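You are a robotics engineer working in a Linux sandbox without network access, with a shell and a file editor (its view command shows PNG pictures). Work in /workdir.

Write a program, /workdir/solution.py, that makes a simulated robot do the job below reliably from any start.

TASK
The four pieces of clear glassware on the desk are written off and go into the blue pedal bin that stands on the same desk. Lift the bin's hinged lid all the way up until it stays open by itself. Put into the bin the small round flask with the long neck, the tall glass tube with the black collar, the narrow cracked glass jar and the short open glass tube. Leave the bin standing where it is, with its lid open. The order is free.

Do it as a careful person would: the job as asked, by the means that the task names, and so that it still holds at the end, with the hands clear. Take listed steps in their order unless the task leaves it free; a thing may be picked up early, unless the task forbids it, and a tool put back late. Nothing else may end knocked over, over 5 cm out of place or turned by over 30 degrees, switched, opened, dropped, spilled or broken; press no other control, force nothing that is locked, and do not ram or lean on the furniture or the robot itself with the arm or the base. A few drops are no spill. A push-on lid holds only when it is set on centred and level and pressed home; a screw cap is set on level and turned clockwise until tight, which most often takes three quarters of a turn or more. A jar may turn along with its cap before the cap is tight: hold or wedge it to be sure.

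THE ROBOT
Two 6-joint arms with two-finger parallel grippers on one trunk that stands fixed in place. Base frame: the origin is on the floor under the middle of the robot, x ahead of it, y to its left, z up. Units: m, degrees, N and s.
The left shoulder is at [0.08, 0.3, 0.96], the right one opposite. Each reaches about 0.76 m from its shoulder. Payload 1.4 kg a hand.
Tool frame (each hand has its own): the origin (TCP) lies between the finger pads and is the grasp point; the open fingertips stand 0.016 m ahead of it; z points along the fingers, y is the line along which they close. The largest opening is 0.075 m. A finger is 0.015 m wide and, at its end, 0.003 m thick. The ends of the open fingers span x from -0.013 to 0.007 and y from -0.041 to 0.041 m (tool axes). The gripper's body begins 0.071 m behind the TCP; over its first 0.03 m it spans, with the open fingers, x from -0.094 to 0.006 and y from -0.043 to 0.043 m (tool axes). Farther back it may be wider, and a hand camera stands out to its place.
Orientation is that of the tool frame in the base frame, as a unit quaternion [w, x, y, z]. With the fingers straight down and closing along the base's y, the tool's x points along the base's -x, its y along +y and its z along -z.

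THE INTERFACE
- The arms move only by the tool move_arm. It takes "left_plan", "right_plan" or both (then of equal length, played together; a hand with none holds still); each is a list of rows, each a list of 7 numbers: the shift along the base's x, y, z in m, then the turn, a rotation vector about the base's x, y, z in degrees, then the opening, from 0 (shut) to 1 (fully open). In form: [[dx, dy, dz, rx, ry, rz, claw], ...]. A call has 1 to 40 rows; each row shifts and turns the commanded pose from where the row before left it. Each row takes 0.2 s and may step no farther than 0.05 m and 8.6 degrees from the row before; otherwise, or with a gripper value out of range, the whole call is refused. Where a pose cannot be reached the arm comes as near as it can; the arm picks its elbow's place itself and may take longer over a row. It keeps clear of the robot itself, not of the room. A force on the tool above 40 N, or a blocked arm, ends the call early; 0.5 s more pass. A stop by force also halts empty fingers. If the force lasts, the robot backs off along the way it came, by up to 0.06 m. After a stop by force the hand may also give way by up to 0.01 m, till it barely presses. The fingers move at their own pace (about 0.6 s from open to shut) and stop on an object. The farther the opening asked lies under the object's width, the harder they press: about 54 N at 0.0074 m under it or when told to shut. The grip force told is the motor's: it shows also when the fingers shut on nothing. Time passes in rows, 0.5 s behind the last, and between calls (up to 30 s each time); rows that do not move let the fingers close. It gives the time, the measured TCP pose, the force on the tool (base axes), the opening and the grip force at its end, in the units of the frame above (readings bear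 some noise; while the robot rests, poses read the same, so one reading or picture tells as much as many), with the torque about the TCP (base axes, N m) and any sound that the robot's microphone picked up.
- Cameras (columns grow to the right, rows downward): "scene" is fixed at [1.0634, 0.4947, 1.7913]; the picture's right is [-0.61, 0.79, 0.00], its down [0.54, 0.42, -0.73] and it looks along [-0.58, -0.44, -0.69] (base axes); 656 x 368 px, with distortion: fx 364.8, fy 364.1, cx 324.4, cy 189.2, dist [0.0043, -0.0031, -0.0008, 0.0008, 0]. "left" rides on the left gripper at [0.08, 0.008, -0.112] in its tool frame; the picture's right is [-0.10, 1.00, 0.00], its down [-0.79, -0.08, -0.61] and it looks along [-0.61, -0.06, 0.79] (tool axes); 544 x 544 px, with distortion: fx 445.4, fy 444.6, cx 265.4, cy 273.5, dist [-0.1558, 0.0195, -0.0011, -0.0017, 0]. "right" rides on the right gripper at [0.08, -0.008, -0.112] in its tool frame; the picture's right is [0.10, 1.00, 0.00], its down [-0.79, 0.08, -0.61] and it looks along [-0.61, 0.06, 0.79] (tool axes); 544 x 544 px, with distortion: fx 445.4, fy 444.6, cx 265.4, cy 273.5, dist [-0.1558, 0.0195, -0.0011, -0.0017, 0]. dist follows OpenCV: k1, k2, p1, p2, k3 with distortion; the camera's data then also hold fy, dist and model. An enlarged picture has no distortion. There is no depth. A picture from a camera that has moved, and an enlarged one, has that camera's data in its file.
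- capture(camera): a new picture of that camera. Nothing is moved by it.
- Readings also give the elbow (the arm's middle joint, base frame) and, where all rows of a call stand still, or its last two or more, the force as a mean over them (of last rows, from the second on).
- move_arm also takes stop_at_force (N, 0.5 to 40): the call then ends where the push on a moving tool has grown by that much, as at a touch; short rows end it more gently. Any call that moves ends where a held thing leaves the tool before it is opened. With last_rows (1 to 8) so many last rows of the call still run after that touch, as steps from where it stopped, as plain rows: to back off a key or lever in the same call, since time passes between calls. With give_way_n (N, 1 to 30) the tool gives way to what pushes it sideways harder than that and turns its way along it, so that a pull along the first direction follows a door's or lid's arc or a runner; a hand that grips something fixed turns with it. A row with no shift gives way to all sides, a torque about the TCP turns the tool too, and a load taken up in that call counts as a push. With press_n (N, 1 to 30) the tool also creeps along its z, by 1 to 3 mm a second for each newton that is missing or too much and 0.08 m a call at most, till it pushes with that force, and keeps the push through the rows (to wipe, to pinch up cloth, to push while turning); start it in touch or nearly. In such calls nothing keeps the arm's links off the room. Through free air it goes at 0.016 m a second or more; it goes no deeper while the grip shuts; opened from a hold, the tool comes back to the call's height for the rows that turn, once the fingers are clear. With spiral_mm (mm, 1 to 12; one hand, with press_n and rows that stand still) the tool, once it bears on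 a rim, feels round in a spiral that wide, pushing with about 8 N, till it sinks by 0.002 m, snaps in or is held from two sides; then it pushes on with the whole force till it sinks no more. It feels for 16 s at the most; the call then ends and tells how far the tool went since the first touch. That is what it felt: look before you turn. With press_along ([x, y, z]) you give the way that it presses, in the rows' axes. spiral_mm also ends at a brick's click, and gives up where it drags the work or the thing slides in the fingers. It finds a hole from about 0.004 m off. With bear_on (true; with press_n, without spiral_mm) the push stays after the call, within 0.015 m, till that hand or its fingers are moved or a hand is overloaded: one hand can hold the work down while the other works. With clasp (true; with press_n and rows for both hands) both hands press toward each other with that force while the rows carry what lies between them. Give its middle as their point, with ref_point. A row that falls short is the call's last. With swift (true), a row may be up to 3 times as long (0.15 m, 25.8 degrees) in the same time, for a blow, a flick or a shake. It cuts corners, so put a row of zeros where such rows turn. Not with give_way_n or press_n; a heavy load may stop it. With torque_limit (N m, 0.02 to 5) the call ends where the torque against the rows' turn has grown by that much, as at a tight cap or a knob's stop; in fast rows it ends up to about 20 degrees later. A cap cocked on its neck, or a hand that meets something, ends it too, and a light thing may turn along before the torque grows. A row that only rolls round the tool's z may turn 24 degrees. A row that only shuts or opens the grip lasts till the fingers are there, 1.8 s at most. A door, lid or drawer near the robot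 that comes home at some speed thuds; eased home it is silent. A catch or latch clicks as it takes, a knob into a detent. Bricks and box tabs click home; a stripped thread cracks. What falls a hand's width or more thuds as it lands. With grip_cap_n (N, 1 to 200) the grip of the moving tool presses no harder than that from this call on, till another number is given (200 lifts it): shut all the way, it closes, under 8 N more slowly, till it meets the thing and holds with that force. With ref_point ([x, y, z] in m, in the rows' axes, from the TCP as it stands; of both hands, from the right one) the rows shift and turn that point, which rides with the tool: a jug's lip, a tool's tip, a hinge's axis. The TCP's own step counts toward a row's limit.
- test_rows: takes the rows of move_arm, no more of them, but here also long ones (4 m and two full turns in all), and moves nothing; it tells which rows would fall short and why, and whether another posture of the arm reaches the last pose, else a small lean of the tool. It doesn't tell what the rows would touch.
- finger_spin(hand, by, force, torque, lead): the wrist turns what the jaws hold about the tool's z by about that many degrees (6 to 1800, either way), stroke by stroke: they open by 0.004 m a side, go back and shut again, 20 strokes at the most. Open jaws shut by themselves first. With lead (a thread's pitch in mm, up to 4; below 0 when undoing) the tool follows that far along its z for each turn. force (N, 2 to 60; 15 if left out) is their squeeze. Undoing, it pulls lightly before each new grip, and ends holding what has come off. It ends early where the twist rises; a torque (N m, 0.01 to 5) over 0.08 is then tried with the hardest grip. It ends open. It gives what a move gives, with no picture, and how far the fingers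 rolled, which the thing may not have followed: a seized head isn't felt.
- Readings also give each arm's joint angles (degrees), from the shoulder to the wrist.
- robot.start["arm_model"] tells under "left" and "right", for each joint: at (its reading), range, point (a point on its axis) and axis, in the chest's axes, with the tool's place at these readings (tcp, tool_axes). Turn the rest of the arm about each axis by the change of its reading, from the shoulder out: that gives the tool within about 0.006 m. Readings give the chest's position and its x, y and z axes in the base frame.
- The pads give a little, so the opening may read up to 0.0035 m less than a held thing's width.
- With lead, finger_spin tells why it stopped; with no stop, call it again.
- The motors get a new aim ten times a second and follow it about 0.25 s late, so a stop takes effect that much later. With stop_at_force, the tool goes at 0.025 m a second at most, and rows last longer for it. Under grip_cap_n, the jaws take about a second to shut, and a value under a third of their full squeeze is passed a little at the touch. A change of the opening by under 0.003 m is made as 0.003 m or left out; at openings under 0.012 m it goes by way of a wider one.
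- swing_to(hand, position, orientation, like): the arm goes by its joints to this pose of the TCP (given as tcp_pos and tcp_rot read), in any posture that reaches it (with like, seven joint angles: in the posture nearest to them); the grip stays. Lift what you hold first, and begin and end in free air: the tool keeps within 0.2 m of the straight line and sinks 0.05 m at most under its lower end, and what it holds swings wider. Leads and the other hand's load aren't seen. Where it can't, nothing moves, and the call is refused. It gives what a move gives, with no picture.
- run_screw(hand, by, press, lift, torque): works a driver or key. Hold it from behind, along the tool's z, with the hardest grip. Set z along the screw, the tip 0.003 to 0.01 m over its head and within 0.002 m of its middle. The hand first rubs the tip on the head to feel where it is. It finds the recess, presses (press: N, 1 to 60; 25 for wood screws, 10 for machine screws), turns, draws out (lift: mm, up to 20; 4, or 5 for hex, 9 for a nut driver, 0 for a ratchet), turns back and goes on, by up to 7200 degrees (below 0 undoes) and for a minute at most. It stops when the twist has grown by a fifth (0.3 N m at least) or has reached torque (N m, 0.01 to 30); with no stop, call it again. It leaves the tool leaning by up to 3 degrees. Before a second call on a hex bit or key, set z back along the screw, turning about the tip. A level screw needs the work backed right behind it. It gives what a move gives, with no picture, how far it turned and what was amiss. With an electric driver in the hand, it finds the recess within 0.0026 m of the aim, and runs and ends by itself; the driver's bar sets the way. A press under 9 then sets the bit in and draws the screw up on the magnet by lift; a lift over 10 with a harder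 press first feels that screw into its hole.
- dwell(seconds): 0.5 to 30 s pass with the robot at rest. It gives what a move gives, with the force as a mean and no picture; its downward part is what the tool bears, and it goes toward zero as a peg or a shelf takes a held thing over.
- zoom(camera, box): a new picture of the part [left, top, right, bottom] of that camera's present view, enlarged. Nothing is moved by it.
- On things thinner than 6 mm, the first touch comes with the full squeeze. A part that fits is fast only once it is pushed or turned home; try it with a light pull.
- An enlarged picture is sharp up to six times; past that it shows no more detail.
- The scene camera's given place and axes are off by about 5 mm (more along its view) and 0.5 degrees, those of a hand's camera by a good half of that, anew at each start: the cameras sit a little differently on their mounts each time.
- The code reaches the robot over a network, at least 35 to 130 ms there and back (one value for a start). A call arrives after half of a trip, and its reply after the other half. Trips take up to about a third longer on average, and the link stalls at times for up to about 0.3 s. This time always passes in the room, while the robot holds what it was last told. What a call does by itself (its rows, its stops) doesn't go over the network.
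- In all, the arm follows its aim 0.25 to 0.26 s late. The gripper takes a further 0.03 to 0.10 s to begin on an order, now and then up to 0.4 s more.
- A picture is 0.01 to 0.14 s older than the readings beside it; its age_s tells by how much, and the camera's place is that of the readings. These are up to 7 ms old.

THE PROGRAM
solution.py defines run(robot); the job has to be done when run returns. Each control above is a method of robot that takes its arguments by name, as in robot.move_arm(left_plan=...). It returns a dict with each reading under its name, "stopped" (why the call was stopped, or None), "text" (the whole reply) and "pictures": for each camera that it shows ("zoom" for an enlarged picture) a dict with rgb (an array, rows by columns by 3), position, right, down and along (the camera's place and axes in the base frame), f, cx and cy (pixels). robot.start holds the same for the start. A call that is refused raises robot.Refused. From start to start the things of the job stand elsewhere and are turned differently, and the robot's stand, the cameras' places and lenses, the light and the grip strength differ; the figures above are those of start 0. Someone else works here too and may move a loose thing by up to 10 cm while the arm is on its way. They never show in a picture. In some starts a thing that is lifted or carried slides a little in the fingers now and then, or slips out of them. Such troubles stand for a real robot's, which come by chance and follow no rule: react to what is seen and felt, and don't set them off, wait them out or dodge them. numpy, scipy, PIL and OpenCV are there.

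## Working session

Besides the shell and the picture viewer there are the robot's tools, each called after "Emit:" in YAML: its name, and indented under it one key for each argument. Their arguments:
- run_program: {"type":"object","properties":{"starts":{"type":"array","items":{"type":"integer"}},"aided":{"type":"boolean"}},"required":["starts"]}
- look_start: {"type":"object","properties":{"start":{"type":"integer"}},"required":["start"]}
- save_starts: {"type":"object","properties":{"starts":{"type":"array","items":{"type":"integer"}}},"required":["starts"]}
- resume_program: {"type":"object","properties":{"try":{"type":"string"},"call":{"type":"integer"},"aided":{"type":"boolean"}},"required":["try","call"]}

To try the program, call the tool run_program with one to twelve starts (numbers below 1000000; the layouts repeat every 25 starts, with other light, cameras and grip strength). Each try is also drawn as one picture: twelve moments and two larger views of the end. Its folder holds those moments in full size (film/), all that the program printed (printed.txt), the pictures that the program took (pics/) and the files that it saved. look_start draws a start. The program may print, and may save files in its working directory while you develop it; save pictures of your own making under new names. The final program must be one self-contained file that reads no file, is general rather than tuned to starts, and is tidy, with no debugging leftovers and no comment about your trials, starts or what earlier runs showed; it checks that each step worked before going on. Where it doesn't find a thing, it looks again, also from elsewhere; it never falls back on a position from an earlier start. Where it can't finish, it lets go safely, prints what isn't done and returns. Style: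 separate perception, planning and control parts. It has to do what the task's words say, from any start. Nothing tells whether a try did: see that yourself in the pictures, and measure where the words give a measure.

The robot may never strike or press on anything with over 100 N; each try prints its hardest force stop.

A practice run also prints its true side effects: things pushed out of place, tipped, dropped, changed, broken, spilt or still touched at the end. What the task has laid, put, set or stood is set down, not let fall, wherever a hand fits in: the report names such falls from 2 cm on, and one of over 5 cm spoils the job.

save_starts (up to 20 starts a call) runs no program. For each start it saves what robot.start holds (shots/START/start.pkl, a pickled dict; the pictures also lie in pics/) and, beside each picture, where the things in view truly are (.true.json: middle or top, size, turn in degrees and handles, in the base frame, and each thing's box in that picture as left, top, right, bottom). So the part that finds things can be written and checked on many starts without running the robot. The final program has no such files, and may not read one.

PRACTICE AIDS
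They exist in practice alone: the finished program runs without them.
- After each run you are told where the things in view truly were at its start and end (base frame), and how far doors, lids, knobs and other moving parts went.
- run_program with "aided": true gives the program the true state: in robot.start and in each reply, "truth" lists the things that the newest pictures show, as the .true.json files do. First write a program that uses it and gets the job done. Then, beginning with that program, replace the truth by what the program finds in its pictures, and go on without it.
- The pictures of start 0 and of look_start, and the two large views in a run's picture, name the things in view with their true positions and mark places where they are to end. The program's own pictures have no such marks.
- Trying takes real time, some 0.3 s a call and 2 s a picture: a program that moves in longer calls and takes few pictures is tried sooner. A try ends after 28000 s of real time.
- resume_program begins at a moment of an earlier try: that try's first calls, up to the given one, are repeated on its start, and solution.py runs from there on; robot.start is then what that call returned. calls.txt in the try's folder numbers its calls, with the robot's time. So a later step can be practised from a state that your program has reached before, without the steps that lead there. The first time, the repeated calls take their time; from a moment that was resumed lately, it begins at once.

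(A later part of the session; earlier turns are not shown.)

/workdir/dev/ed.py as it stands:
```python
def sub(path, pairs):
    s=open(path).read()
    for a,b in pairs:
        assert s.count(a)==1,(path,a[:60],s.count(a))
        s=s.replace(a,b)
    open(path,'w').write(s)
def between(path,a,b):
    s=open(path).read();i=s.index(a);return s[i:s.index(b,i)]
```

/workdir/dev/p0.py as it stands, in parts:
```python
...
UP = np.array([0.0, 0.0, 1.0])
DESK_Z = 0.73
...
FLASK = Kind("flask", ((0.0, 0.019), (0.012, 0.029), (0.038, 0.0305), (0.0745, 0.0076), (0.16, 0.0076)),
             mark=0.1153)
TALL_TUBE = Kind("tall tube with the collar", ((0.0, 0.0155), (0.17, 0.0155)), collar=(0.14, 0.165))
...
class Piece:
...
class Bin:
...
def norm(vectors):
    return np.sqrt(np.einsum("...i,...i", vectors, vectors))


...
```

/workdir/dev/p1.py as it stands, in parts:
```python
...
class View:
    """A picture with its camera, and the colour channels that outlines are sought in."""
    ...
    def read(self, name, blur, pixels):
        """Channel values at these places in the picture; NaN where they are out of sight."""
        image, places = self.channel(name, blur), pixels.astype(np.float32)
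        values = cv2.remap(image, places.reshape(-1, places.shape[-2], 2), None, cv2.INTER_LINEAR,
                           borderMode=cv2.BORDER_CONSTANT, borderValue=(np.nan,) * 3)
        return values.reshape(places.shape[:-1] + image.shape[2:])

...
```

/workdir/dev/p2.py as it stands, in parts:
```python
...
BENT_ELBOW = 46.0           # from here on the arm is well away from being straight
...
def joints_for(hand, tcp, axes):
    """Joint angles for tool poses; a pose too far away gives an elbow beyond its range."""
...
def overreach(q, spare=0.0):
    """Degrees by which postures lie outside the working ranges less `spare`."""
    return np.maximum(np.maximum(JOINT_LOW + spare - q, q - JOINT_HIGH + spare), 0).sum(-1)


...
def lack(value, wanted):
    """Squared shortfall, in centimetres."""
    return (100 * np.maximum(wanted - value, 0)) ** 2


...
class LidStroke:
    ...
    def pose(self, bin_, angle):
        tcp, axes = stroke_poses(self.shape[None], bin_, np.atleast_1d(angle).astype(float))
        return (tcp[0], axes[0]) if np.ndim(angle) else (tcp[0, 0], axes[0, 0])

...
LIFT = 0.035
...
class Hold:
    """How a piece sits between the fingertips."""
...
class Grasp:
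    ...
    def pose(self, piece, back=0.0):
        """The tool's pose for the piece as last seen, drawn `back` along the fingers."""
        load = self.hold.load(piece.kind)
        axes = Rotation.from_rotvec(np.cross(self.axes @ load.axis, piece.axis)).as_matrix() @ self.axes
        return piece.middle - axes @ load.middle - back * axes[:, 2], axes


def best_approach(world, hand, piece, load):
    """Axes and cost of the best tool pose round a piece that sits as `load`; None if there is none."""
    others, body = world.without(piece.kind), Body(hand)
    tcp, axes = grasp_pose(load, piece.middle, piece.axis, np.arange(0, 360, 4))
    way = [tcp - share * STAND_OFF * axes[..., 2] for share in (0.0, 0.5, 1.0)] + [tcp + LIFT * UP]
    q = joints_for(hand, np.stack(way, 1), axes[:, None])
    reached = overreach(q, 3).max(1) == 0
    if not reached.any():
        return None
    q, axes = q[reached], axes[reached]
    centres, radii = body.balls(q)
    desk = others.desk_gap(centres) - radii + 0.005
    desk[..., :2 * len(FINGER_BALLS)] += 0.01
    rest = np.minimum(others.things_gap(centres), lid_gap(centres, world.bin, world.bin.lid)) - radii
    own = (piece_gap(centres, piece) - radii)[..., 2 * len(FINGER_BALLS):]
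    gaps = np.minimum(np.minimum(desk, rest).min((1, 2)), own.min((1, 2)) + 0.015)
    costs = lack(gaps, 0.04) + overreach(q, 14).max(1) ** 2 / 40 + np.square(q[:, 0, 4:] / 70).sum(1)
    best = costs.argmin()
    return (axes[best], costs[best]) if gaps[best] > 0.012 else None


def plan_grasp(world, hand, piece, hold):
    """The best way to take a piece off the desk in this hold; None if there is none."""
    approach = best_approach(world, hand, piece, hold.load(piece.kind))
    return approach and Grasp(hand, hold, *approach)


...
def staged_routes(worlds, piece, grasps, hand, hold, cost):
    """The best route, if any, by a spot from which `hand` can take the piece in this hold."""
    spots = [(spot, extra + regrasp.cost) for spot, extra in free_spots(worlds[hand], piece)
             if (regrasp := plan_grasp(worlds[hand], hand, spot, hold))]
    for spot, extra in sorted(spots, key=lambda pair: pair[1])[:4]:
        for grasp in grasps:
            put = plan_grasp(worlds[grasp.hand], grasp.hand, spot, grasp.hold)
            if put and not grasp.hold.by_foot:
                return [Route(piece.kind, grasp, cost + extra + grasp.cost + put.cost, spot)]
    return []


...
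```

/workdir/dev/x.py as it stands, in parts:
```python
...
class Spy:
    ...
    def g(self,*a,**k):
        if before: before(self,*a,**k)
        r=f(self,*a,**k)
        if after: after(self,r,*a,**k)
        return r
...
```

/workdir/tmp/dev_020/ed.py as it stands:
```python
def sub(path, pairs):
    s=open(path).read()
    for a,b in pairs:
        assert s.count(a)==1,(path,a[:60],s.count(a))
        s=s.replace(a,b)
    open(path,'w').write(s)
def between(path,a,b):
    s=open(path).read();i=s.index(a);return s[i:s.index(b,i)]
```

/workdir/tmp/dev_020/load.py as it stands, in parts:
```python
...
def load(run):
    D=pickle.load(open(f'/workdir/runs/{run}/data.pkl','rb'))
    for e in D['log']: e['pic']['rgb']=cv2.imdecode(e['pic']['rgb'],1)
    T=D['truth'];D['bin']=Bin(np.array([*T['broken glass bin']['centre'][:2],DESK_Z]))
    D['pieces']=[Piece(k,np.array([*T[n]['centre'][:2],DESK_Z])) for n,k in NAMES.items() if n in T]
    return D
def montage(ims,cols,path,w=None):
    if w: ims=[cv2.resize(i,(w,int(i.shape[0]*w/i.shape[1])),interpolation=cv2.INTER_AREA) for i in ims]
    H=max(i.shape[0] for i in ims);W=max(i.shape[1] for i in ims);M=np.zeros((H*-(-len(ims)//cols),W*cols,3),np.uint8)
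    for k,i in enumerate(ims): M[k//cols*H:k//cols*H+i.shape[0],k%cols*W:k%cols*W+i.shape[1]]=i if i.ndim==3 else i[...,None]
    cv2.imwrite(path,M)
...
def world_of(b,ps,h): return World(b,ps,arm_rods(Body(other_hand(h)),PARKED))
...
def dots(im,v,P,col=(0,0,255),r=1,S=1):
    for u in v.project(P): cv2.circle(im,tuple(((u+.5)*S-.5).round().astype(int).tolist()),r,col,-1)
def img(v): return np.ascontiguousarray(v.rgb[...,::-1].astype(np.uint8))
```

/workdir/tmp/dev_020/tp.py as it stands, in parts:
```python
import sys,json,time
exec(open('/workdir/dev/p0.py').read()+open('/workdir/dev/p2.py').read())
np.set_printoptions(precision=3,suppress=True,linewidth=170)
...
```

Emit:
run_program:
  starts: [13,3]
  aided: true

```text
start 13: the program ran to its end; ended at 1066 s after 353 calls; force stops 0; side effects: none; picture: runs/038_start13/film.png
truly, at the start (base frame, m): broken glass bin lid middle [0.64, 0.049, 1.093], turned to -0.0 degrees (shut 0.0, open 94.0); cracked jar middle [0.638, 0.375, 0.792], turned 145.0 degrees; broken glass bin middle [0.64, 0.05, 0.902], turned 0.0 degrees; volumetric flask middle [0.53, -0.237, 0.81], turned -18.0 degrees; corrosion tube middle [0.696, 0.358, 0.785], turned 84.0 degrees; viscometer tube middle [0.713, -0.336, 0.815], turned -93.0 degrees; broken glass bin pedal middle [0.64, -0.1, 0.769], turned to -0.0 degrees (shut 0.0, open 6.0)
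truly, at the end (base frame, m): broken glass bin lid middle [0.64, 0.198, 1.204], turned to 94.0 degrees (shut 0.0, open 94.0); cracked jar middle [0.638, 0.375, 0.792], turned 145.0 degrees; broken glass bin middle [0.64, 0.05, 0.902], turned 0.0 degrees; corrosion tube middle [0.696, 0.358, 0.785], turned 84.0 degrees; viscometer tube middle [0.568, -0.199, 0.815], turned -79.0 degrees
truly, parts that move: broken glass bin lid turns from 0 (shut) to 94 (open) degrees: -0 at the start, -0 to 94 on the way, 94 at the end; broken glass bin pedal turns from 0 (shut) to 6 (open) degrees: -0 at the start, -0 to -0 on the way, -0 at the end
 moved [2, -6, 3] tilt 0.7 err [-9, -14, 3]
Trouble: the tall tube with the collar cannot be taken as planned
   watch lid 94 head -0
ROUTE tall tube with the collar right 36.0 0.032 [ 0.554 -0.209  0.73 ] call 293 T 867
   fit#82 tall  sc 1.34 moved [-3, 7, -5] tilt 0.7 err [-11, -7, -2]
   fit#83 tall  sc 1.40 moved [2, 0, 0] tilt 0.1 err [-9, -7, -2]
      slide err [-1, -1, -1]
   fit#84 tall  sc 1.42 moved [-2, -3, 1] tilt 0.2 err [-11, -10, -1]
      slide err [0, 1, 0]
   fit#85 tall  sc 1.44 moved [1, -1, 0] tilt 0.2 err [-11, -10, -1]
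   shut 0.0313 26.3
      slide err [1, 0, -2]
   fit#86 tall  sc 1.54 moved [-1, 0, 1] tilt 0.4 err [-12, -9, 0]
   load open 31.3 over 33 slant 36
   fit#87 tall  sc 1.54 moved [0, 0, 0] tilt 0.3 err [-12, -9, 0]
   load open 31.3 over 33 slant 36
   LOW tall  h -1 plan 4 miss [0, 1, 4] F [-5.1, -1.4, 0.8] err [-12, -8, -1] tilt 0 call 313
      slide err [2, 0, -2]
   watch lid 94 head -0
ROUTE tall tube with the collar left 61.0 0.007 None call 318 T 925
   fit#89 tall  sc 1.36 moved [2, -6, 4] tilt 0.5 err [-10, -14, 4]
Trouble: the tall tube with the collar cannot be taken as planned
   watch lid 94 head -0
ROUTE tall tube with the collar right 36.0 0.032 [ 0.554 -0.209  0.73 ] call 323 T 960
   fit#91 tall  sc 1.34 moved [-3, 7, -5] tilt 0.7 err [-12, -8, -1]
   fit#92 tall  sc 1.39 moved [1, 0, 0] tilt 0.3 err [-11, -8, -1]
      slide err [-1, -1, 0]
   fit#93 tall  sc 1.40 moved [1, -2, 0] tilt 0.1 err [-11, -10, -1]
      slide err [-1, 1, -1]
   fit#94 tall  sc 1.51 moved [1, 0, 0] tilt 0.4 err [-10, -10, -1]
   shut 0.0313 26.5
      slide err [0, 0, -1]
   fit#95 tall  sc 1.47 moved [-2, 0, -1] tilt 0.2 err [-8, -9, 1]
   load open 31.3 over 32 slant 36
   fit#96 tall  sc 1.53 moved [-2, 0, 0] tilt 0.8 err [-9, -9, 0]
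   load open 31.3 over 32 slant 35
   LOW tall  h -1 plan 4 miss [1, 0, 3] F [-1.5, -0.1, 1.2] err [-10, -9, -1] tilt 1 call 343
      slide err [1, 1, -2]
   watch lid 94 head -0
ROUTE tall tube with the collar left 61.0 0.007 None call 348 T 1024
   fit#98 tall  sc 1.34 moved [-2, -6, 4] tilt 0.4 err [-11, -14, 4]
Trouble: the tall tube with the collar cannot be taken as planned
   watch lid 94 head 0
The flask is in the bin, let go from 26 mm.
Not done: the tall tube with the collar is not in the bin.
Not done: the cracked jar is not in the bin.
Not done: the short tube is not in the bin.
The lid stands open.
calls 353 {'move_arm': 1504, 'capture': 120, 'zoom': 8} T 1066 cpu 575 t 2219

start 3: the program ran to its end; ended at 757 s after 264 calls; force stops 0; side effects: cracked jar was let fall 4 cm into its place; picture: runs/038_start3/film.png
truly, at the start (base frame, m): broken glass bin lid middle [0.59, -0.001, 1.093], turned to -0.0 degrees (shut 0.0, open 94.0); cracked jar middle [0.5, 0.214, 0.792], turned -137.0 degrees; broken glass bin middle [0.59, 0.0, 0.902], turned 0.0 degrees; volumetric flask middle [0.503, -0.203, 0.81], turned 109.0 degrees; corrosion tube middle [0.74, 0.316, 0.785], turned 114.0 degrees; viscometer tube middle [0.571, -0.352, 0.815], turned -51.0 degrees; broken glass bin pedal middle [0.59, -0.15, 0.769], turned to -0.0 degrees (shut 0.0, open 6.0)
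truly, at the end (base frame, m): broken glass bin lid middle [0.59, 0.148, 1.204], turned to 94.0 degrees (shut 0.0, open 94.0); cracked jar middle [0.603, -0.055, 0.816], turned 165.0 degrees; broken glass bin middle [0.59, 0.0, 0.902], turned 0.0 degrees; corrosion tube middle [0.645, 0.033, 0.979], turned 80.0 degrees; broken glass bin pedal middle [0.59, -0.15, 0.769], turned to -0.0 degrees (shut 0.0, open 6.0)
truly, parts that move: broken glass bin lid turns from 0 (shut) to 94 (open) degrees: -0 at the start, -0 to 94 on the way, 94 at the end; broken glass bin pedal turns from 0 (shut) to 6 (open) degrees: -0 at the start, -0 to -0 on the way, -0 at the end
l  h 13 plan 16 miss [-1, 0, -3] gap [71 47 51] [1, 2, 3] site [61, 33] q [-29.  63.  32.  42. -26. -25.] F [-0.3, -1.3, 0.2] err [2, 16, -1] tilt 0 call 186
   bin l rim 35/37 [ 0.9  0.4  0.2  2.8 -1.4  0.3] [590, 12, 731]
   peek#51 [('cr', [9, -52, 9], 1, [-3, 16, 10]), ('fl', [-28, 64, 0], 0, [-2, 12, 0]), ('ta', [51, 31, 2], 0, [-4, 14, 2])]
   watch lid 94 head 0
ROUTE short tube left 61.0 0.032 [0.51  0.237 0.731] call 196 T 567
   fit#53 short sc 1.20 moved [3, 2, -1] tilt 0.7 err [-12, 17, -1]
   fit#54 short sc 0.88 moved [-2, 0, 0] tilt 0.5 err [-13, 18, -1]
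      slide err [1, 0, 2]
   fit#55 short sc 0.99 moved [2, -1, 0] tilt 0.6 err [-12, 17, -1]
      slide err [2, 0, 2]
   fit#56 short sc 1.09 moved [0, -1, 0] tilt 0.3 err [-12, 15, -1]
   shut 0.0329 28.0
      slide err [-1, 1, -7]
   fit#57 short sc 1.00 moved [2, -1, 2] tilt 0.4 err [-11, 16, 2]
   load open 32.9 over 32 slant 62
   fit#58 short sc 0.91 moved [-2, 1, -1] tilt 0.4 err [-12, 10, 0]
   load open 32.9 over 31 slant 62
   LOW short h -1 plan 4 miss [1, -1, 0] F [-1.1, -0.3, 1.5] err [-13, 11, -1] tilt 0 call 217
      slide err [2, 0, 0]
   watch lid 94 head 0
ROUTE short tube right 61.0 0.032 None call 222 T 639
   fit#60 short sc 1.20 moved [8, 3, 2] tilt 0.3 err [-6, 15, 3]
   fit#61 short sc 0.99 moved [2, -1, 1] tilt 0.3 err [-4, 14, 3]
      slide err [0, 0, 1]
   fit#62 short sc 1.09 moved [2, 0, 1] tilt 0.4 err [-2, 14, 4]
      slide err [-1, 1, 2]
   fit#63 short sc 1.12 moved [0, 0, 0] tilt 0.2 err [-2, 14, 4]
   shut 0.0347 28.1
      slide err [-1, -1, -3]
   fit#64 short sc 1.08 moved [0, -1, 3] tilt 0.1 err [-2, 13, 6]
   load open 34.7 over 33 slant 61
   fit#65 short sc 1.10 moved [-3, -1, -2] tilt 1.2 err [3, 9, -1]
   load open 34.7 over 31 slant 60
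   LOW short h 171 plan 171 miss [1, 2, 5] gap [52 53 54] [-18, -6, 5] site [56, 34] q [31. 57. 34. 29.  3.  2.] F [7.6, 4.9, 2.9] err [1, 14, 1] tilt 1 call 254
   bin r rim 24/34 [ 0.7  0.1  0.1 -1.8 -1.9  0.3] [590, 12, 731]
   peek#67 [('cr', [12, -54, 11], 0, [-1, 13, 11]), ('fl', [-26, 63, 2], 0, [-2, 11, 2]), ('ta', [54, 30, 4], 0, [-3, 13, 4]), ('sh', [56, 34, 172], 0, [1, 13, 2])]
   watch lid 94 head 0
The flask is in the bin, let go from 16 mm.
The tall tube with the collar is in the bin, let go from 13 mm.
The cracked jar is in the bin, let go from 38 mm.
The short tube is in the bin, let go from 0 mm.
The lid stands open.
calls 264 {'move_arm': 940, 'capture': 75, 'zoom': 10} T 757 cpu 341 t 1367
```

```bash
cd /workdir; grep -v "fit#\|slide err\|watch\|found\|no piece\|shut" runs/038_start13/printed.txt | cut -c1-210 | head -44; echo; grep -E "LOW|peek|ROUTE|Trouble|bin |load|BIN" runs/038_start3/printed.txt | cut -c1-210 | head -40
```

```text
   bin r body 46/47 [-0.3  0.4  0.7  2.1  1.1 -0.4] [632, 48, 730]
   bin r body 47/50 [-0.1  0.1  0.4  3.   2.1  0.1] [634, 41, 730]
   bin r body 47/54 [-0.1  0.1  0.5  3.   2.   0.1] [634, 42, 730]
   bin l body 47/49 [-0.2  0.1  0.3  1.1  1.2 -4.1] [634, 42, 730]
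   bin l body 45/46 [ 0.   0.3  0.3  1.   1.5 -3.9] [635, 41, 730]
   bin l body 37/46 [ 0.   0.3  0.2  1.3  1.7 -3.9] [634, 41, 730]
LID right call 23 T 57
ROUTE flask right 29.0 0.032 [ 0.534 -0.159  0.73 ] call 36 T 103
   load open 15.4 over 31 slant 29
   load open 15.4 over 31 slant 29
   LOW flask h -2 plan 4 miss [0, 1, 3] F [-3.6, -1.8, 1.7] err [-11, -7, -2] tilt 0 call 57
ROUTE flask left 51.0 0.001 None call 62 T 161
   bin l rim 48/69 [-0.   0.2  0.2  1.2  1.6 -3.9] [634, 41, 730]
   bin l rim 41/90 [-0.   0.2  0.2  1.2  1.6 -3.9] [634, 41, 730]
   bin l rim 43/55 [-0.2  0.2  0.2  1.   1.8 -3.7] [634, 41, 730]
   bin l rim 29/33 [-0.1  0.3  0.2  1.   1.8 -3.7] [634, 41, 730]
   peek#18 []
   load open 13.5 over 1 slant 52
   load open 13.3 over -0 slant 55
   LOW flask h 26 plan 24 miss [-2, 0, 4] gap [45 51 43] [2, 2, 3] site [30, -55] q [-25.  67.  23.  37.  14.  11.] F [2.5, -1.1, -0.9] err [-6, -12, 2] tilt 1 call 101
   bin l rim 32/33 [-0.1  0.3  0.2  1.   1.8 -3.7] [634, 41, 730]
   peek#26 [('fl', [28, -51, 0], 0, [-8, -9, -1])]
ROUTE tall tube with the collar right 51.0 0.032 [ 0.554 -0.209  0.73 ] call 111 T 295
   load open 31.3 over 31 slant 50
   load open 31.3 over 30 slant 50
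   LOW tall  h 0 plan 4 miss [0, -2, 3] F [-2.2, -0.5, 1.3] err [-11, -9, -2] tilt 0 call 132
ROUTE tall tube with the collar left 61.0 0.007 None call 137 T 355
Trouble: the tall tube with the collar cannot be taken as planned
ROUTE tall tube with the collar right 36.0 0.032 [ 0.554 -0.209  0.73 ] call 142 T 390
   load open 31.3 over 33 slant 36
   load open 31.3 over 33 slant 35
   LOW tall  h -1 plan 4 miss [0, 1, 3] F [-4.5, -1.4, 1.6] err [-9, -6, -1] tilt 0 call 162
ROUTE tall tube with the collar left 61.0 0.007 None call 167 T 449
Trouble: the tall tube with the collar cannot be taken as planned
ROUTE tall tube with the collar right 36.0 0.032 [ 0.554 -0.209  0.73 ] call 172 T 489
   load open 31.3 over 33 slant 35
   load open 31.3 over 33 slant 35
   LOW tall  h -1 plan 4 miss [0, 1, 3] F [-5.1, -1.0, 1.7] err [-11, -7, -2] tilt 0 call 192
ROUTE tall tube with the collar left 61.0 0.007 None call 197 T 552
Trouble: the tall tube with the collar cannot be taken as planned
ROUTE tall tube with the collar right 29.0 0.032 [ 0.554 -0.209  0.73 ] call 202 T 588
   load open 31.3 over 32 slant 29
   load open 31.3 over 33 slant 29
   LOW tall  h -1 plan 4 miss [1, 0, 4] F [-6.1, -0.8, 0.9] err [-11, -9, -1] tilt 0 call 222

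   bin r body 46/47 [ 0.4 -0.2 -0.2 -0.8 -1.4  0.7] [592, 5, 730]
   bin r body 43/45 [ 0.3 -0.1  0.2 -1.6 -1.7  0.3] [593, 8, 731]
   bin r body 46/50 [ 0.3 -0.   0.2 -1.8 -1.9  0.4] [594, 10, 731]
   bin l body 46/47 [ 0.7  0.5  0.6  1.7 -2.2 -0.4] [592, 11, 731]
   bin l body 45/45 [ 1.1  0.4  0.3  2.5 -1.7  0.1] [590, 12, 731]
   bin l body 34/47 [ 1.1  0.3  0.2  2.9 -1.5 -0. ] [590, 13, 731]
ROUTE cracked jar left 43.0 0.007 None call 35 T 106
   bin l rim 60/74 [ 1.1  0.2  0.1  2.9 -1.5  0.3] [590, 13, 731]
   bin l rim 40/90 [ 1.   0.3  0.1  2.9 -1.5  0.2] [590, 13, 731]
   bin l rim 50/55 [ 1.   0.2  0.2  2.7 -1.3  0.4] [590, 13, 731]
   bin l rim 35/37 [ 1.   0.3  0.2  2.8 -1.3  0.3] [590, 13, 731]
   peek#11 []
   load open 34.7 over 6 slant 42
   load open 34.5 over 6 slant 43
   LOW crack h 38 plan 38 miss [-2, 2, -7] gap [43 51 71] [2, 2, 3] site [14, -56] q [-29.  63.  32.  46.  24.  35.] F [-8.2, 3.8, -2.8] err [1, 13, 2] tilt 7 call 72
   bin l rim 28/36 [ 0.9  0.4  0.2  2.8 -1.4  0.3] [590, 12, 731]
   peek#20 [('cr', [16, -55, -2], 0, [4, 13, -2])]
ROUTE flask right 51.0 0.007 None call 82 T 238
   bin r rim 41/51 [ 0.7 -0.   0.3 -1.9 -1.9  0.3] [590, 12, 731]
   bin r rim 53/82 [ 0.8 -0.   0.2 -1.8 -1.9  0.4] [590, 12, 731]
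   bin r rim 51/51 [ 0.8 -0.   0.2 -1.8 -1.9  0.3] [590, 12, 731]
   bin r rim 21/32 [ 0.7  0.1  0.2 -1.8 -1.9  0.3] [590, 12, 731]
   peek#26 [('cr', [12, -53, 6], 0, [-1, 14, 7])]
   load open 15.0 over 5 slant 52
   load open 14.7 over 6 slant 53
   LOW flask h 15 plan 17 miss [-1, 0, -2] gap [71 45 43] [2, 4, 4] site [-24, 67] q [ 30.  65.  27.  47. -36. -34.] F [5.7, 1.3, -0.9] err [0, 15, 4] tilt 1 call 122
   bin r rim 26/36 [ 0.7  0.1  0.1 -1.8 -1.9  0.3] [590, 12, 731]
   peek#35 [('cr', [13, -54, 8], 0, [-1, 13, 8]), ('fl', [-27, 63, 1], 0, [-2, 11, 1])]
ROUTE tall tube with the collar right 29.0 0.032 [ 0.49  -0.213  0.731] call 132 T 383
   load open 31.3 over 30 slant 29
   load open 31.3 over 29 slant 29
   LOW tall  h -3 plan 3 miss [0, 0, -1] F [-2.4, -1.0, 0.5] err [6, 11, -3] tilt 0 call 152
ROUTE tall tube with the collar left 51.0 0.013 None call 157 T 450
   load open 30.6 over 17 slant 49
   load open 30.6 over 17 slant 49
   LOW tall  h 13 plan 16 miss [-1, 0, -3] gap [71 47 51] [1, 2, 3] site [61, 33] q [-29.  63.  32.  42. -26. -25.] F [-0.3, -1.3, 0.2] err [2, 16, -1] tilt 0 call 186
   bin l rim 35/37 [ 0.9  0.4  0.2  2.8 -1.4  0.3] [590, 12, 731]
   peek#51 [('cr', [9, -52, 9], 1, [-3, 16, 10]), ('fl', [-28, 64, 0], 0, [-2, 12, 0]), ('ta', [51, 31, 2], 0, [-4, 14, 2])]
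ROUTE short tube left 61.0 0.032 [0.51  0.237 0.731] call 196 T 567
   load open 32.9 over 32 slant 62
```

```bash
cd /workdir; cat > dev/t.py <<'E'
exec(open('/workdir/dev/load.py').read())
ims=[]
for s in (10,13,17,4,2,3):
    S=pickle.load(open(f'/workdir/shots/{s}/start.pkl','rb'));v=View(S['pictures']['scene']);im=cv2.resize(img(v),None,fx=2,fy=2,interpolation=cv2.INTER_CUBIC)
    for x,c in ((.42,(0,0,255)),(.47,(0,255,0))): dots(im,v,np.array([[x,y,.73] for y in np.arange(-.6,.6,.04)]),c,1,2)
    ims.append(im[150:736,300:1000])
montage(ims,3,'/tmp/m.png',520)
E
python3 dev/t.py
```

```text
(no output)
```

View /tmp/m.png

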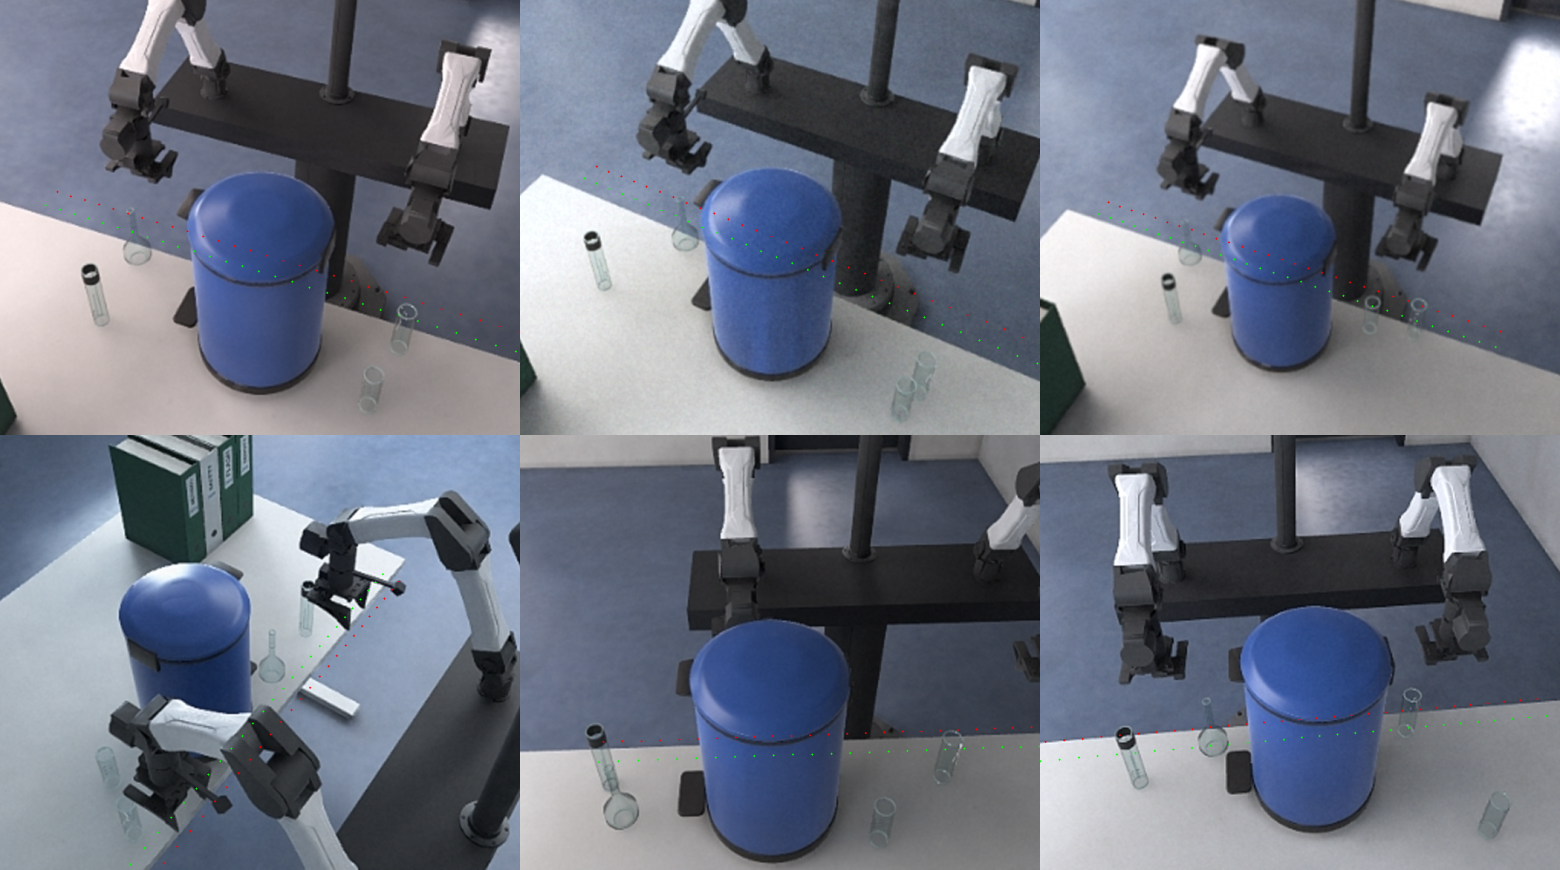

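```bash
cd /workdir; cat > dev/t.py <<'E'
exec(open('/workdir/dev/load.py').read())
b=Bin(np.array([.64,.05,DESK_Z]),lid=94)
for kind,sl in ((TALL_TUBE,51),(TALL_TUBE,61),(TALL_TUBE,74),(FLASK,51),(FLASK,61)):
  print(kind.name,sl)
  for x in (-.115,-.1,-.08,-.055):
    row=''
    for y in np.arange(.15,.31,.025):
        p=Piece(kind,b.foot+[x,-y,0]);w=world_of(b,(p,),'left');g=plan_grasp(w,'left',p,Hold(sl,.007))
        if g is None: row+='     -     ';continue
        tcp,ax=g.pose(p);q=joints_for('left',np.array([tcp,tcp+LIFT*UP]),ax)
        row+=' c%3.0f e%2.0f  '%(g.cost,q[:,2].min())
    print('  %4.0f'%(x*1e3),row)
E
OPENBLAS_NUM_THREADS=1 python3 dev/t.py
```

```text
tall tube with the collar 51
  -115  c  5 e35   c  2 e41   c  0 e51   c  0 e39       -          -          -     
  -100      -      c  6 e39   c  0 e39       -          -          -          -     
   -80      -          -      c  6 e28       -          -          -          -     
   -55      -          -          -          -          -          -          -     
tall tube with the collar 61
  -115  c  1 e40   c  0 e67   c  0 e72   c  0 e65   c  0 e55   c  0 e42       -     
  -100  c  4 e44   c  1 e46   c  0 e59   c  0 e59   c  0 e48   c  1 e30       -     
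   -80      -      c  3 e35   c  1 e42   c  0 e49   c  0 e36       -          -     
   -55      -          -      c  5 e38   c  2 e30       -          -          -     
tall tube with the collar 74
  -115  c  1 e74   c  0 e90   c  0 e89   c  0 e83   c  0 e75   c  0 e67   c  0 e57  
  -100  c  4 e65   c  0 e82   c  0 e81   c  0 e78   c  0 e71   c  0 e62   c  0 e51  
   -80  c  9 e50   c  2 e54   c  0 e68   c  0 e71   c  0 e64   c  0 e54   c  0 e40  
   -55      -      c  5 e43   c  0 e44   c  0 e56   c  0 e53   c  0 e41       -     
flask 51
  -115  c  4 e39   c  1 e37   c  0 e53   c  0 e42       -          -          -     
  -100      -      c  5 e35   c  0 e42   c  1 e30       -          -          -     
   -80      -          -      c  4 e30       -          -          -          -     
   -55      -          -          -          -          -          -          -     
flask 61
  -115  c  1 e43   c  0 e68   c  0 e73   c  0 e66   c  0 e57   c  0 e44       -     
  -100  c  4 e35   c  1 e48   c  0 e61   c  0 e61   c  0 e50   c  0 e34       -     
   -80      -      c  3 e38   c  1 e36   c  0 e51   c  0 e38       -          -     
   -55      -          -      c  5 e34   c  1 e33       -          -          -     
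```

```bash
cd /workdir; cat > dev/e.py <<'E'
from ed import *
P='dev/p2.py'
sub(P,[
("    costs = lack(gaps, 0.04) + overreach(q, 14).max(1) ** 2 / 40 + np.square(q[:, 0, 4:] / 70).sum(1)\n",
 "    stretch = np.maximum(BENT_ELBOW - q[..., 2].min(1), 0)\n    costs = (lack(gaps, 0.04) + overreach(q, 14).max(1) ** 2 / 40 + stretch ** 2 / 15\n             + np.square(q[:, 0, 4:] / 70).sum(1))\n"),
("             if (regrasp := plan_grasp(worlds[hand], hand, spot, hold))]",
 "             if norm(spot.middle - piece.middle) > 0.015\n             and (regrasp := plan_grasp(worlds[hand], hand, spot, hold))]"),
])
E
PYTHONPATH=dev python3 dev/e.py; ./mk x; cat > dev/s.sh <<'E'
#!/bin/bash
# summary of a run folder
grep -E "LOW|ROUTE|Trouble|BIN|STOP|REACH|load open|peek|LID|heard|calls|Error|File" runs/$1/printed.txt | sed -E 's/ gap \[[^]]*\]//; s/ q \[[^]]*\]//; s/ F \[[^]]*\]//; s/ with the collar//; s/\(\x27(..)\x27, \[([^]]*)\], ([0-9]+), [^)]*\)/\1(\2;\3)/g' | cut -c1-150 | awk '/load open/{printf "%s", (p?"":"     over") " " $5 "/" $7; p=1; next} {if(p)print ""; p=0; print}'
E
chmod +x dev/s.sh
```

```text
2336 solution.py
```

Emit:
run_program:
  starts: [117,108,116,102]
  aided: true

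```text
start 117: the program ran to its end; ended at 904 s after 305 calls; force stops 0; side effects: none; picture: runs/039_start117/film.png
truly, at the start (base frame, m): broken glass bin lid middle [0.64, 0.049, 1.093], turned to -0.0 degrees (shut 0.0, open 94.0); cracked jar middle [0.526, 0.36, 0.792], turned 72.0 degrees; broken glass bin middle [0.64, 0.05, 0.902], turned 0.0 degrees; volumetric flask middle [0.531, -0.27, 0.81], turned -137.0 degrees; corrosion tube middle [0.551, 0.253, 0.785], turned 86.0 degrees; viscometer tube middle [0.716, -0.211, 0.815], turned 165.0 degrees; broken glass bin pedal middle [0.64, -0.1, 0.769], turned to -0.0 degrees (shut 0.0, open 6.0)
truly, at the end (base frame, m): broken glass bin lid middle [0.641, 0.198, 1.204], turned to 94.0 degrees (shut 0.0, open 94.0); cracked jar middle [0.698, 0.097, 0.986], turned 67.0 degrees; broken glass bin middle [0.64, 0.051, 0.902], turned 0.0 degrees; volumetric flask middle [0.66, -0.006, 0.834], turned -109.0 degrees; corrosion tube middle [0.551, 0.253, 0.785], turned 86.0 degrees; viscometer tube middle [0.69, 0.094, 0.839], turned -149.0 degrees
truly, parts that move: broken glass bin lid turns from 0 (shut) to 94 (open) degrees: -0 at the start, -0 to 94 on the way, 94 at the end; broken glass bin pedal turns from 0 (shut) to 6 (open) degrees: -0 at the start, -0 to -0 on the way, -0 at the end
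pen 29.3 over 8 slant 59
   LOW tall  h 36 plan 25 miss [-1, 0, 13] gap [49 47 51] [4, 5, 5] site [57, 38] q [-23.  68.  20.  39. -26. -19.] F [4.3, -2.2, 0.1] err [2, 4, 2] tilt 2 call 220
   bin l rim 31/33 [ 0.2  0.5 -0.   1.2 -0.1  3.2] [640, 56, 730]
   peek#61 [('fl', [19, -56, 0], 0, [0, 7, -1]), ('ta', [48, 43, 1], 0, [-1, 5, 0])]
   watch lid 93 head -0
ROUTE cracked jar left 74.0 0.032 None call 231 T 656
   fit#63 crack sc 1.22 moved [-25, -10, -4] tilt 0.2 err [-6, 4, -3]
   fit#64 short sc 0.31 moved [-2, -9, 1] tilt 1.1 err [-8, 111, 3]
   fit#65 crack sc 1.23 moved [-1, -1, -1] tilt 0.4 err [-8, 3, -4]
      slide err [-1, 1, -1]
   fit#66 crack sc 1.26 moved [1, 1, 0] tilt 0.1 err [-6, 4, -3]
      slide err [0, 1, 2]
   fit#67 crack sc 1.26 moved [-1, 1, -1] tilt 0.2 err [-7, 5, -4]
   shut 0.035 29.6
      slide err [0, 0, 1]
   fit#68 crack sc 1.17 moved [-1, -1, 2] tilt 1.4 err [-5, 5, -4]
   load open 35.0 over 32 slant 73
   fit#69 crack sc 1.16 moved [2, 0, 1] tilt 3.1 err [0, 7, -1]
   load open 35.0 over 33 slant 76
   LOW crack h 169 plan 171 miss [-1, 0, 6] gap [52 53 38] [-19, -6, 2] site [52, 42] q [-29.  62.  31.  24. -55. -23.] F [-4.8, 1.4, -0.3] err [-4, 3, -2] tilt 1 call 264
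   bin l rim 26/31 [ 0.2  0.5 -0.1  1.1 -0.1  3.2] [640, 56, 730]
   peek#71 [('fl', [19, -55, 0], 0, [-1, 7, -1]), ('ta', [48, 42, 1], 0, [-2, 5, 1]), ('cr', [52, 42, 171], 0, [-6, 1, 1])]
   watch lid 93 head -0
Trouble: no piece is found within reach
   watch lid 93 head -0
   found [('sh', 1.0), ('sh', 0.96)] missing []
Trouble: no piece is found within reach
   watch lid 93 head -0
   found [('sh', 1.02), ('sh', 0.98)] missing []
Trouble: no piece is found within reach
   watch lid 93 head -0
   found [('sh', 1.01), ('sh', 0.02)] missing []
Trouble: no piece is found within reach
   watch lid 93 head -0
   found [('sh', 1.01), ('sh', 0.01)] missing []
Trouble: no piece is found within reach
   watch lid 93 head -0
   found [('sh', 1.02), ('sh', 0.02)] missing []
Trouble: no piece is found within reach
   watch lid 93 head -0
   found [('sh', 1.01), ('sh', -0.09)] missing []
Trouble: no piece is found within reach
   watch lid 93 head -0
The flask is in the bin, let go from 26 mm.
The tall tube with the collar is in the bin, let go from 36 mm.
The cracked jar is in the bin, let go from 0 mm.
Not done: the short tube is not in the bin.
The lid stands open.
calls 305 {'move_arm': 1075, 'capture': 194, 'zoom': 38, 'swing_to': 1} T 779 cpu 482 t 1892

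start 108: the program ran to its end; ended at 664 s after 259 calls; force stops 0; side effects: cracked jar was let fall 3 cm into its place; picture: runs/039_start108/film.png
truly, at the start (base frame, m): broken glass bin lid middle [0.59, -0.151, 1.093], turned to -0.0 degrees (shut 0.0, open 94.0); cracked jar middle [0.571, 0.08, 0.792], turned 68.0 degrees; broken glass bin middle [0.59, -0.15, 0.902], turned 0.0 degrees; volumetric flask middle [0.503, -0.403, 0.81], turned 39.0 degrees; corrosion tube middle [0.721, 0.113, 0.785], turned 161.0 degrees; viscometer tube middle [0.556, -0.531, 0.815], turned 42.0 degrees; broken glass bin pedal middle [0.59, -0.3, 0.769], turned to -0.0 degrees (shut 0.0, open 6.0)
truly, at the end (base frame, m): broken glass bin lid middle [0.59, -0.002, 1.204], turned to 94.0 degrees (shut 0.0, open 94.0); cracked jar middle [0.635, -0.187, 0.816], turned -4.0 degrees; broken glass bin middle [0.59, -0.15, 0.902], turned 0.0 degrees; volumetric flask middle [0.553, -0.093, 0.834], turned 152.0 degrees; corrosion tube middle [0.617, -0.1, 0.809], turned -128.0 degrees; broken glass bin pedal middle [0.59, -0.3, 0.769], turned to -0.0 degrees (shut 0.0, open 6.0)
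truly, parts that move: broken glass bin lid turns from 0 (shut) to 94 (open) degrees: -0 at the start, -0 to 94 on the way, 94 at the end; broken glass bin pedal turns from 0 (shut) to 6 (open) degrees: -0 at the start, -0 to -0 on the way, -0 at the end
37, -1], 0, [7, 11, -1])]
   watch lid 93 head -1
ROUTE flask right 51.0 0.022 None call 178 T 446
   fit#51 flask sc 1.22 moved [-6, -3, -3] tilt 0.3 err [9, 7, -2]
   fit#52 flask sc 1.32 moved [2, 0, 0] tilt 0.2 err [11, 8, -3]
      slide err [-2, 0, -5]
   fit#53 flask sc 1.47 moved [1, -1, 0] tilt 0.2 err [12, 7, -2]
      slide err [-3, 0, -3]
   fit#54 flask sc 1.33 moved [-1, 0, 0] tilt 0.4 err [11, 7, -2]
      slide err [0, 0, -1]
   fit#55 flask sc 1.30 moved [3, 0, 0] tilt 0.2 err [14, 6, -2]
   shut 0.0136 24.9
      slide err [-2, 2, -2]
   fit#56 flask sc 1.20 moved [-3, 0, 0] tilt 0.8 err [13, 7, -3]
   load open 13.6 over 23 slant 50
   fit#57 flask sc 1.10 moved [2, 1, 1] tilt 0.1 err [11, 13, -1]
   load open 13.6 over 23 slant 50
   LOW flask h 9 plan 12 miss [0, 0, 0] gap [70 71 43] [3, 3, 7] site [-38, 65] q [ 14.  61.  37.  70. -49. -74.] F [-5.2, -0.9, -0.3] err [6, 15, 0] tilt 0 call 209
   bin r rim 42/46 [ 1.3  0.1 -0.2 -1.6  0.2 -2.7] [597, -139, 730]
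   peek#59 [('sh', [24, 50, -1], 1, [4, 10, -1]), ('cr', [44, -36, -1], 1, [6, 11, -1]), ('fl', [-40, 57, 1], 0, [4, 10, 1])]
   watch lid 93 head -1
ROUTE tall tube with the collar right 43.0 0.032 None call 219 T 554
   fit#61 tall  sc 1.34 moved [2, -3, -2] tilt 1.0 err [14, 8, -2]
   fit#62 tall  sc 1.39 moved [-1, 1, 0] tilt 0.4 err [13, 8, -2]
      slide err [-4, 2, -1]
   fit#63 tall  sc 1.34 moved [0, 1, 0] tilt 0.9 err [14, 9, -1]
      slide err [-2, 1, 2]
   fit#64 tall  sc 1.54 moved [0, 1, 0] tilt 0.5 err [14, 10, -1]
   shut 0.0293 26.7
      slide err [-2, 1, -4]
   fit#65 tall  sc 1.44 moved [1, 0, 2] tilt 0.3 err [15, 9, -1]
   load open 29.3 over 32 slant 43
   fit#66 tall  sc 1.50 moved [3, 2, -7] tilt 2.9 err [11, 9, -1]
   load open 29.3 over 25 slant 46
   LOW tall  h 13 plan 14 miss [-1, 0, 1] gap [71 70 72] [3, 7, 12] site [73, 15] q [17. 55. 48. 31.  3.  3.] F [-14.4, -4.2, -2.6] err [11, 12, 1] tilt 1 call 249
   bin r rim 42/45 [ 1.4  0.1 -0.2 -1.6  0.2 -2.7] [597, -139, 730]
   peek#68 [('sh', [24, 50, -1], 1, [5, 10, -1]), ('cr', [43, -36, 0], 1, [5, 13, 0]), ('fl', [-40, 57, 1], 0, [4, 10, 0]), ('ta', [64, 15, 1], 0, [5, 12, 0])]
   watch lid 93 head -1
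The flask is in the bin, let go from 9 mm.
The tall tube with the collar is in the bin, let go from 13 mm.
The cracked jar is in the bin, let go from 35 mm.
The short tube is in the bin, let go from 30 mm.
The lid stands open.
calls 259 {'move_arm': 933, 'capture': 75, 'zoom': 9} T 664 cpu 263 t 1355

start 116: the program ran to its end; ended at 758 s after 256 calls; force stops 0; side effects: cracked jar was let fall 3 cm into its place; picture: runs/039_start116/film.png
truly, at the start (base frame, m): broken glass bin lid middle [0.59, -0.051, 1.093], turned to -0.0 degrees (shut 0.0, open 94.0); cracked jar middle [0.584, 0.153, 0.792], turned -51.0 degrees; broken glass bin middle [0.59, -0.05, 0.902], turned 0.0 degrees; volumetric flask middle [0.527, -0.27, 0.81], turned 18.0 degrees; corrosion tube middle [0.714, 0.24, 0.785], turned 0.0 degrees; viscometer tube middle [0.584, -0.4, 0.815], turned -173.0 degrees; broken glass bin pedal middle [0.59, -0.2, 0.769], turned to -0.0 degrees (shut 0.0, open 6.0)
truly, at the end (base frame, m): broken glass bin lid middle [0.591, 0.099, 1.204], turned to 94.0 degrees (shut 0.0, open 94.0); cracked jar middle [0.596, 0.002, 0.816], turned -27.0 degrees; broken glass bin middle [0.59, -0.049, 0.902], turned 0.0 degrees; corrosion tube middle [0.648, -0.015, 0.979], turned -26.0 degrees; broken glass bin pedal middle [0.588, -0.199, 0.769], turned to -0.0 degrees (shut 0.0, open 6.0)
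truly, parts that move: broken glass bin lid turns from 0 (shut) to 94 (open) degrees: -0 at the start, -0 to 94 on the way, 94 at the end; broken glass bin pedal turns from 0 (shut) to 6 (open) degrees: -0 at the start, -0 to -0 on the way, -0 at the end
  LOW tall  h 15 plan 15 miss [-1, -1, 3] gap [71 72 53] [5, 8, 11] site [56, 32] q [ 23.  56.  44.  30. -12.  -9.] F [-4.9, -0.4, 0.6] err [-2, -5, -1] tilt 1 call 179
   bin r rim 29/45 [-0.5  0.   0.4  0.6 -0.6 -2.9] [588, -53, 731]
   peek#46 [('cr', [4, 49, 7], 0, [-4, -6, 8]), ('fl', [59, -36, 3], 0, [-3, -4, 3]), ('ta', [54, 32, 2], 0, [-4, -5, 2])]
   watch lid 93 head -1
ROUTE short tube left 51.0 0.032 [0.533 0.222 0.731] call 189 T 570
   fit#48 short sc 1.23 moved [-11, -2, -1] tilt 0.1 err [-3, -3, -1]
   fit#49 short sc 1.09 moved [-2, 0, 0] tilt 0.4 err [-5, -3, -1]
      slide err [0, 0, 2]
   fit#50 short sc 1.16 moved [1, 0, 0] tilt 0.2 err [-4, -3, -1]
      slide err [0, 1, 1]
   fit#51 short sc 1.09 moved [1, 2, 0] tilt 0.2 err [-4, -1, -1]
   shut 0.0352 32.0
      slide err [0, 1, -3]
   fit#52 short sc 1.04 moved [0, -1, 0] tilt 0.5 err [-3, -1, 1]
   load open 35.2 over 31 slant 52
   fit#53 short sc 1.07 moved [1, 1, 1] tilt 0.2 err [-3, -3, 0]
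   load open 35.2 over 31 slant 52
   LOW short h -1 plan 4 miss [0, 0, 1] F [-1.3, 0.8, 2.4] err [-4, -1, -1] tilt 0 call 210
      slide err [1, -1, -1]
   watch lid 93 head -1
ROUTE short tube right 61.0 0.032 None call 215 T 643
   fit#55 short sc 1.22 moved [3, -2, 1] tilt 0.5 err [-1, -2, 2]
   fit#56 short sc 1.20 moved [1, 2, 0] tilt 0.6 err [1, 0, 3]
      slide err [0, -1, 1]
   fit#57 short sc 1.02 moved [0, -1, -1] tilt 0.4 err [1, -1, 2]
      slide err [0, 0, 1]
   fit#58 short sc 1.11 moved [0, -1, 0] tilt 0.2 err [0, -1, 3]
   shut 0.035 26.3
      slide err [0, -1, -5]
   fit#59 short sc 1.07 moved [0, 0, 0] tilt 0.4 err [-1, -2, 4]
   load open 35.0 over 31 slant 62
   fit#60 short sc 1.05 moved [1, 1, 0] tilt 0.2 err [1, -6, -1]
   load open 35.0 over 31 slant 62
   LOW short h 169 plan 171 miss [0, 1, 5] gap [52 53 54] [-20, -8, 3] site [57, 34] q [25. 43. 61. 14. -2. -1.] F [-6.1, -2.7, -0.2] err [-2, -3, 0] tilt 0 call 246
   bin r rim 29/41 [-0.5 -0.   0.4  0.6 -0.6 -2.9] [588, -53, 731]
   peek#62 [('cr', [4, 49, 9], 0, [-4, -6, 9]), ('fl', [59, -35, 3], 0, [-3, -4, 3]), ('ta', [53, 32, 4], 0, [-4, -5, 4]), ('sh', [57, 34, 172], 0, [-3, -4, 2])]
   watch lid 93 head -1
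The flask is in the bin, let go from 19 mm.
The tall tube with the collar is in the bin, let go from 16 mm.
The cracked jar is in the bin, let go from 33 mm.
The short tube is in the bin, let go from 0 mm.
The lid stands open.
calls 256 {'move_arm': 1001, 'capture': 67, 'zoom': 8} T 758 cpu 387 t 1552

start 102: the program ran to its end; ended at 705 s after 267 calls; force stops 0; side effects: corrosion tube was let fall 3 cm into its place; picture: runs/039_start102/film.png
truly, at the start (base frame, m): broken glass bin lid middle [0.59, -0.251, 1.093], turned to -0.0 degrees (shut 0.0, open 94.0); cracked jar middle [0.55, 0.089, 0.792], turned 123.0 degrees; broken glass bin middle [0.59, -0.25, 0.902], turned 0.0 degrees; volumetric flask middle [0.614, -0.531, 0.81], turned 114.0 degrees; corrosion tube middle [0.677, -0.059, 0.785], turned -84.0 degrees; viscometer tube middle [0.539, -0.567, 0.815], turned 90.0 degrees; broken glass bin pedal middle [0.59, -0.4, 0.769], turned to -0.0 degrees (shut 0.0, open 6.0)
truly, at the end (base frame, m): broken glass bin lid middle [0.59, -0.102, 1.204], turned to 94.0 degrees (shut 0.0, open 94.0); cracked jar middle [0.634, -0.298, 0.816], turned 24.0 degrees; broken glass bin middle [0.591, -0.25, 0.902], turned 0.0 degrees; volumetric flask middle [0.674, -0.236, 0.834], turned 168.0 degrees; corrosion tube middle [0.616, -0.194, 0.809], turned -30.0 degrees; broken glass bin pedal middle [0.591, -0.4, 0.769], turned to -0.0 degrees (shut 0.0, open 6.0)
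truly, parts that move: broken glass bin lid turns from 0 (shut) to 94 (open) degrees: -0 at the start, -0 to 94 on the way, 94 at the end; broken glass bin pedal turns from 0 (shut) to 6 (open) degrees: -0 at the start, -0 to -0 on the way, -0 at the end
k right 43.0 0.022 None call 177 T 461
   fit#50 flask sc 1.18 moved [-12, 9, -3] tilt 0.3 err [5, 0, -2]
   fit#51 flask sc 1.41 moved [1, 4, 0] tilt 0.6 err [6, 4, -2]
      slide err [1, 0, 0]
   fit#52 flask sc 1.31 moved [-2, -2, 1] tilt 0.7 err [5, 1, -1]
      slide err [0, 1, -3]
   fit#53 flask sc 1.47 moved [0, 0, 0] tilt 0.1 err [5, 1, -1]
   shut 0.0148 27.8
      slide err [1, 0, -3]
   fit#54 flask sc 1.39 moved [1, 0, -25] tilt 0.8 err [6, 1, 0]
   load open 14.2 over 0 slant 43
   fit#55 flask sc 1.28 moved [2, -1, 1] tilt 3.0 err [7, 4, -2]
   load open 13.5 over -0 slant 46
   LOW flask h -2 plan 2 miss [4, 2, 5] gap [53 52 71] [-1, 2, 3] site [83, 14] q [ 9. 49. 60. 26. 15. 15.] F [-7.7, -2.1, 0.0] err [4, 5, -3] tilt 1 call 210
   bin r rim 22/38 [ 0.7 -0.3  0.7 -1.1  0.3 -1.8] [594, -246, 730]
   peek#57 [('sh', [25, 57, 0], 0, [4, 5, 0]), ('cr', [44, -46, 3], 0, [5, 6, 3]), ('fl', [83, 14, 1], 1, [4, 5, 0])]
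   watch lid 94 head -0
ROUTE tall tube with the collar right 61.0 0.013 None call 221 T 580
   fit#59 tall  sc 1.30 moved [-10, 8, 0] tilt 0.5 err [6, -1, -1]
   fit#60 tall  sc 1.22 moved [1, 1, 0] tilt 0.6 err [7, 0, -1]
      slide err [-1, 1, -6]
   fit#61 tall  sc 1.41 moved [0, 2, 0] tilt 0.1 err [8, 2, -1]
      slide err [0, -1, -4]
   fit#62 tall  sc 1.23 moved [-2, 1, 0] tilt 0.9 err [7, 2, -1]
      slide err [2, -1, -1]
   fit#63 tall  sc 1.27 moved [-2, 0, 1] tilt 1.1 err [7, 2, 0]
      slide err [2, -1, -3]
   fit#64 tall  sc 1.27 moved [-1, -1, 0] tilt 1.0 err [7, 0, 0]
   shut 0.0301 26.8
      slide err [-1, -1, -6]
   fit#65 tall  sc 1.21 moved [1, -1, 0] tilt 0.5 err [9, 0, 0]
   load open 30.1 over 15 slant 59
   fit#66 tall  sc 1.28 moved [1, 0, 0] tilt 0.4 err [6, 9, -3]
   load open 29.9 over 14 slant 59
   LOW tall  h 13 plan 9 miss [4, 1, 10] gap [52 53 54] [7, 7, 8] site [-20, 75] q [  0.  59.  39.  77. -59. -86.] F [-7.0, 0.7, -1.1] err [1, 10, -2] tilt 1 call 256
   bin r rim 42/50 [ 0.7 -0.3  0.8 -1.1  0.4 -1.8] [594, -246, 730]
   peek#68 [('sh', [25, 55, 2], 0, [3, 2, 1]), ('cr', [41, -46, 5], 0, [1, 5, 5]), ('fl', [83, 15, 0], 0, [3, 5, 0]), ('ta', [-20, 60, 2], 0, [2, 3, 2])]
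   watch lid 94 head -0
The flask is in the bin, let go from 0 mm.
The tall tube with the collar is in the bin, let go from 13 mm.
The cracked jar is in the bin, let go from 23 mm.
The short tube is in the bin, let go from 26 mm.
The lid stands open.
calls 267 {'move_arm': 970, 'capture': 80, 'zoom': 9} T 704 cpu 270 t 1411
```

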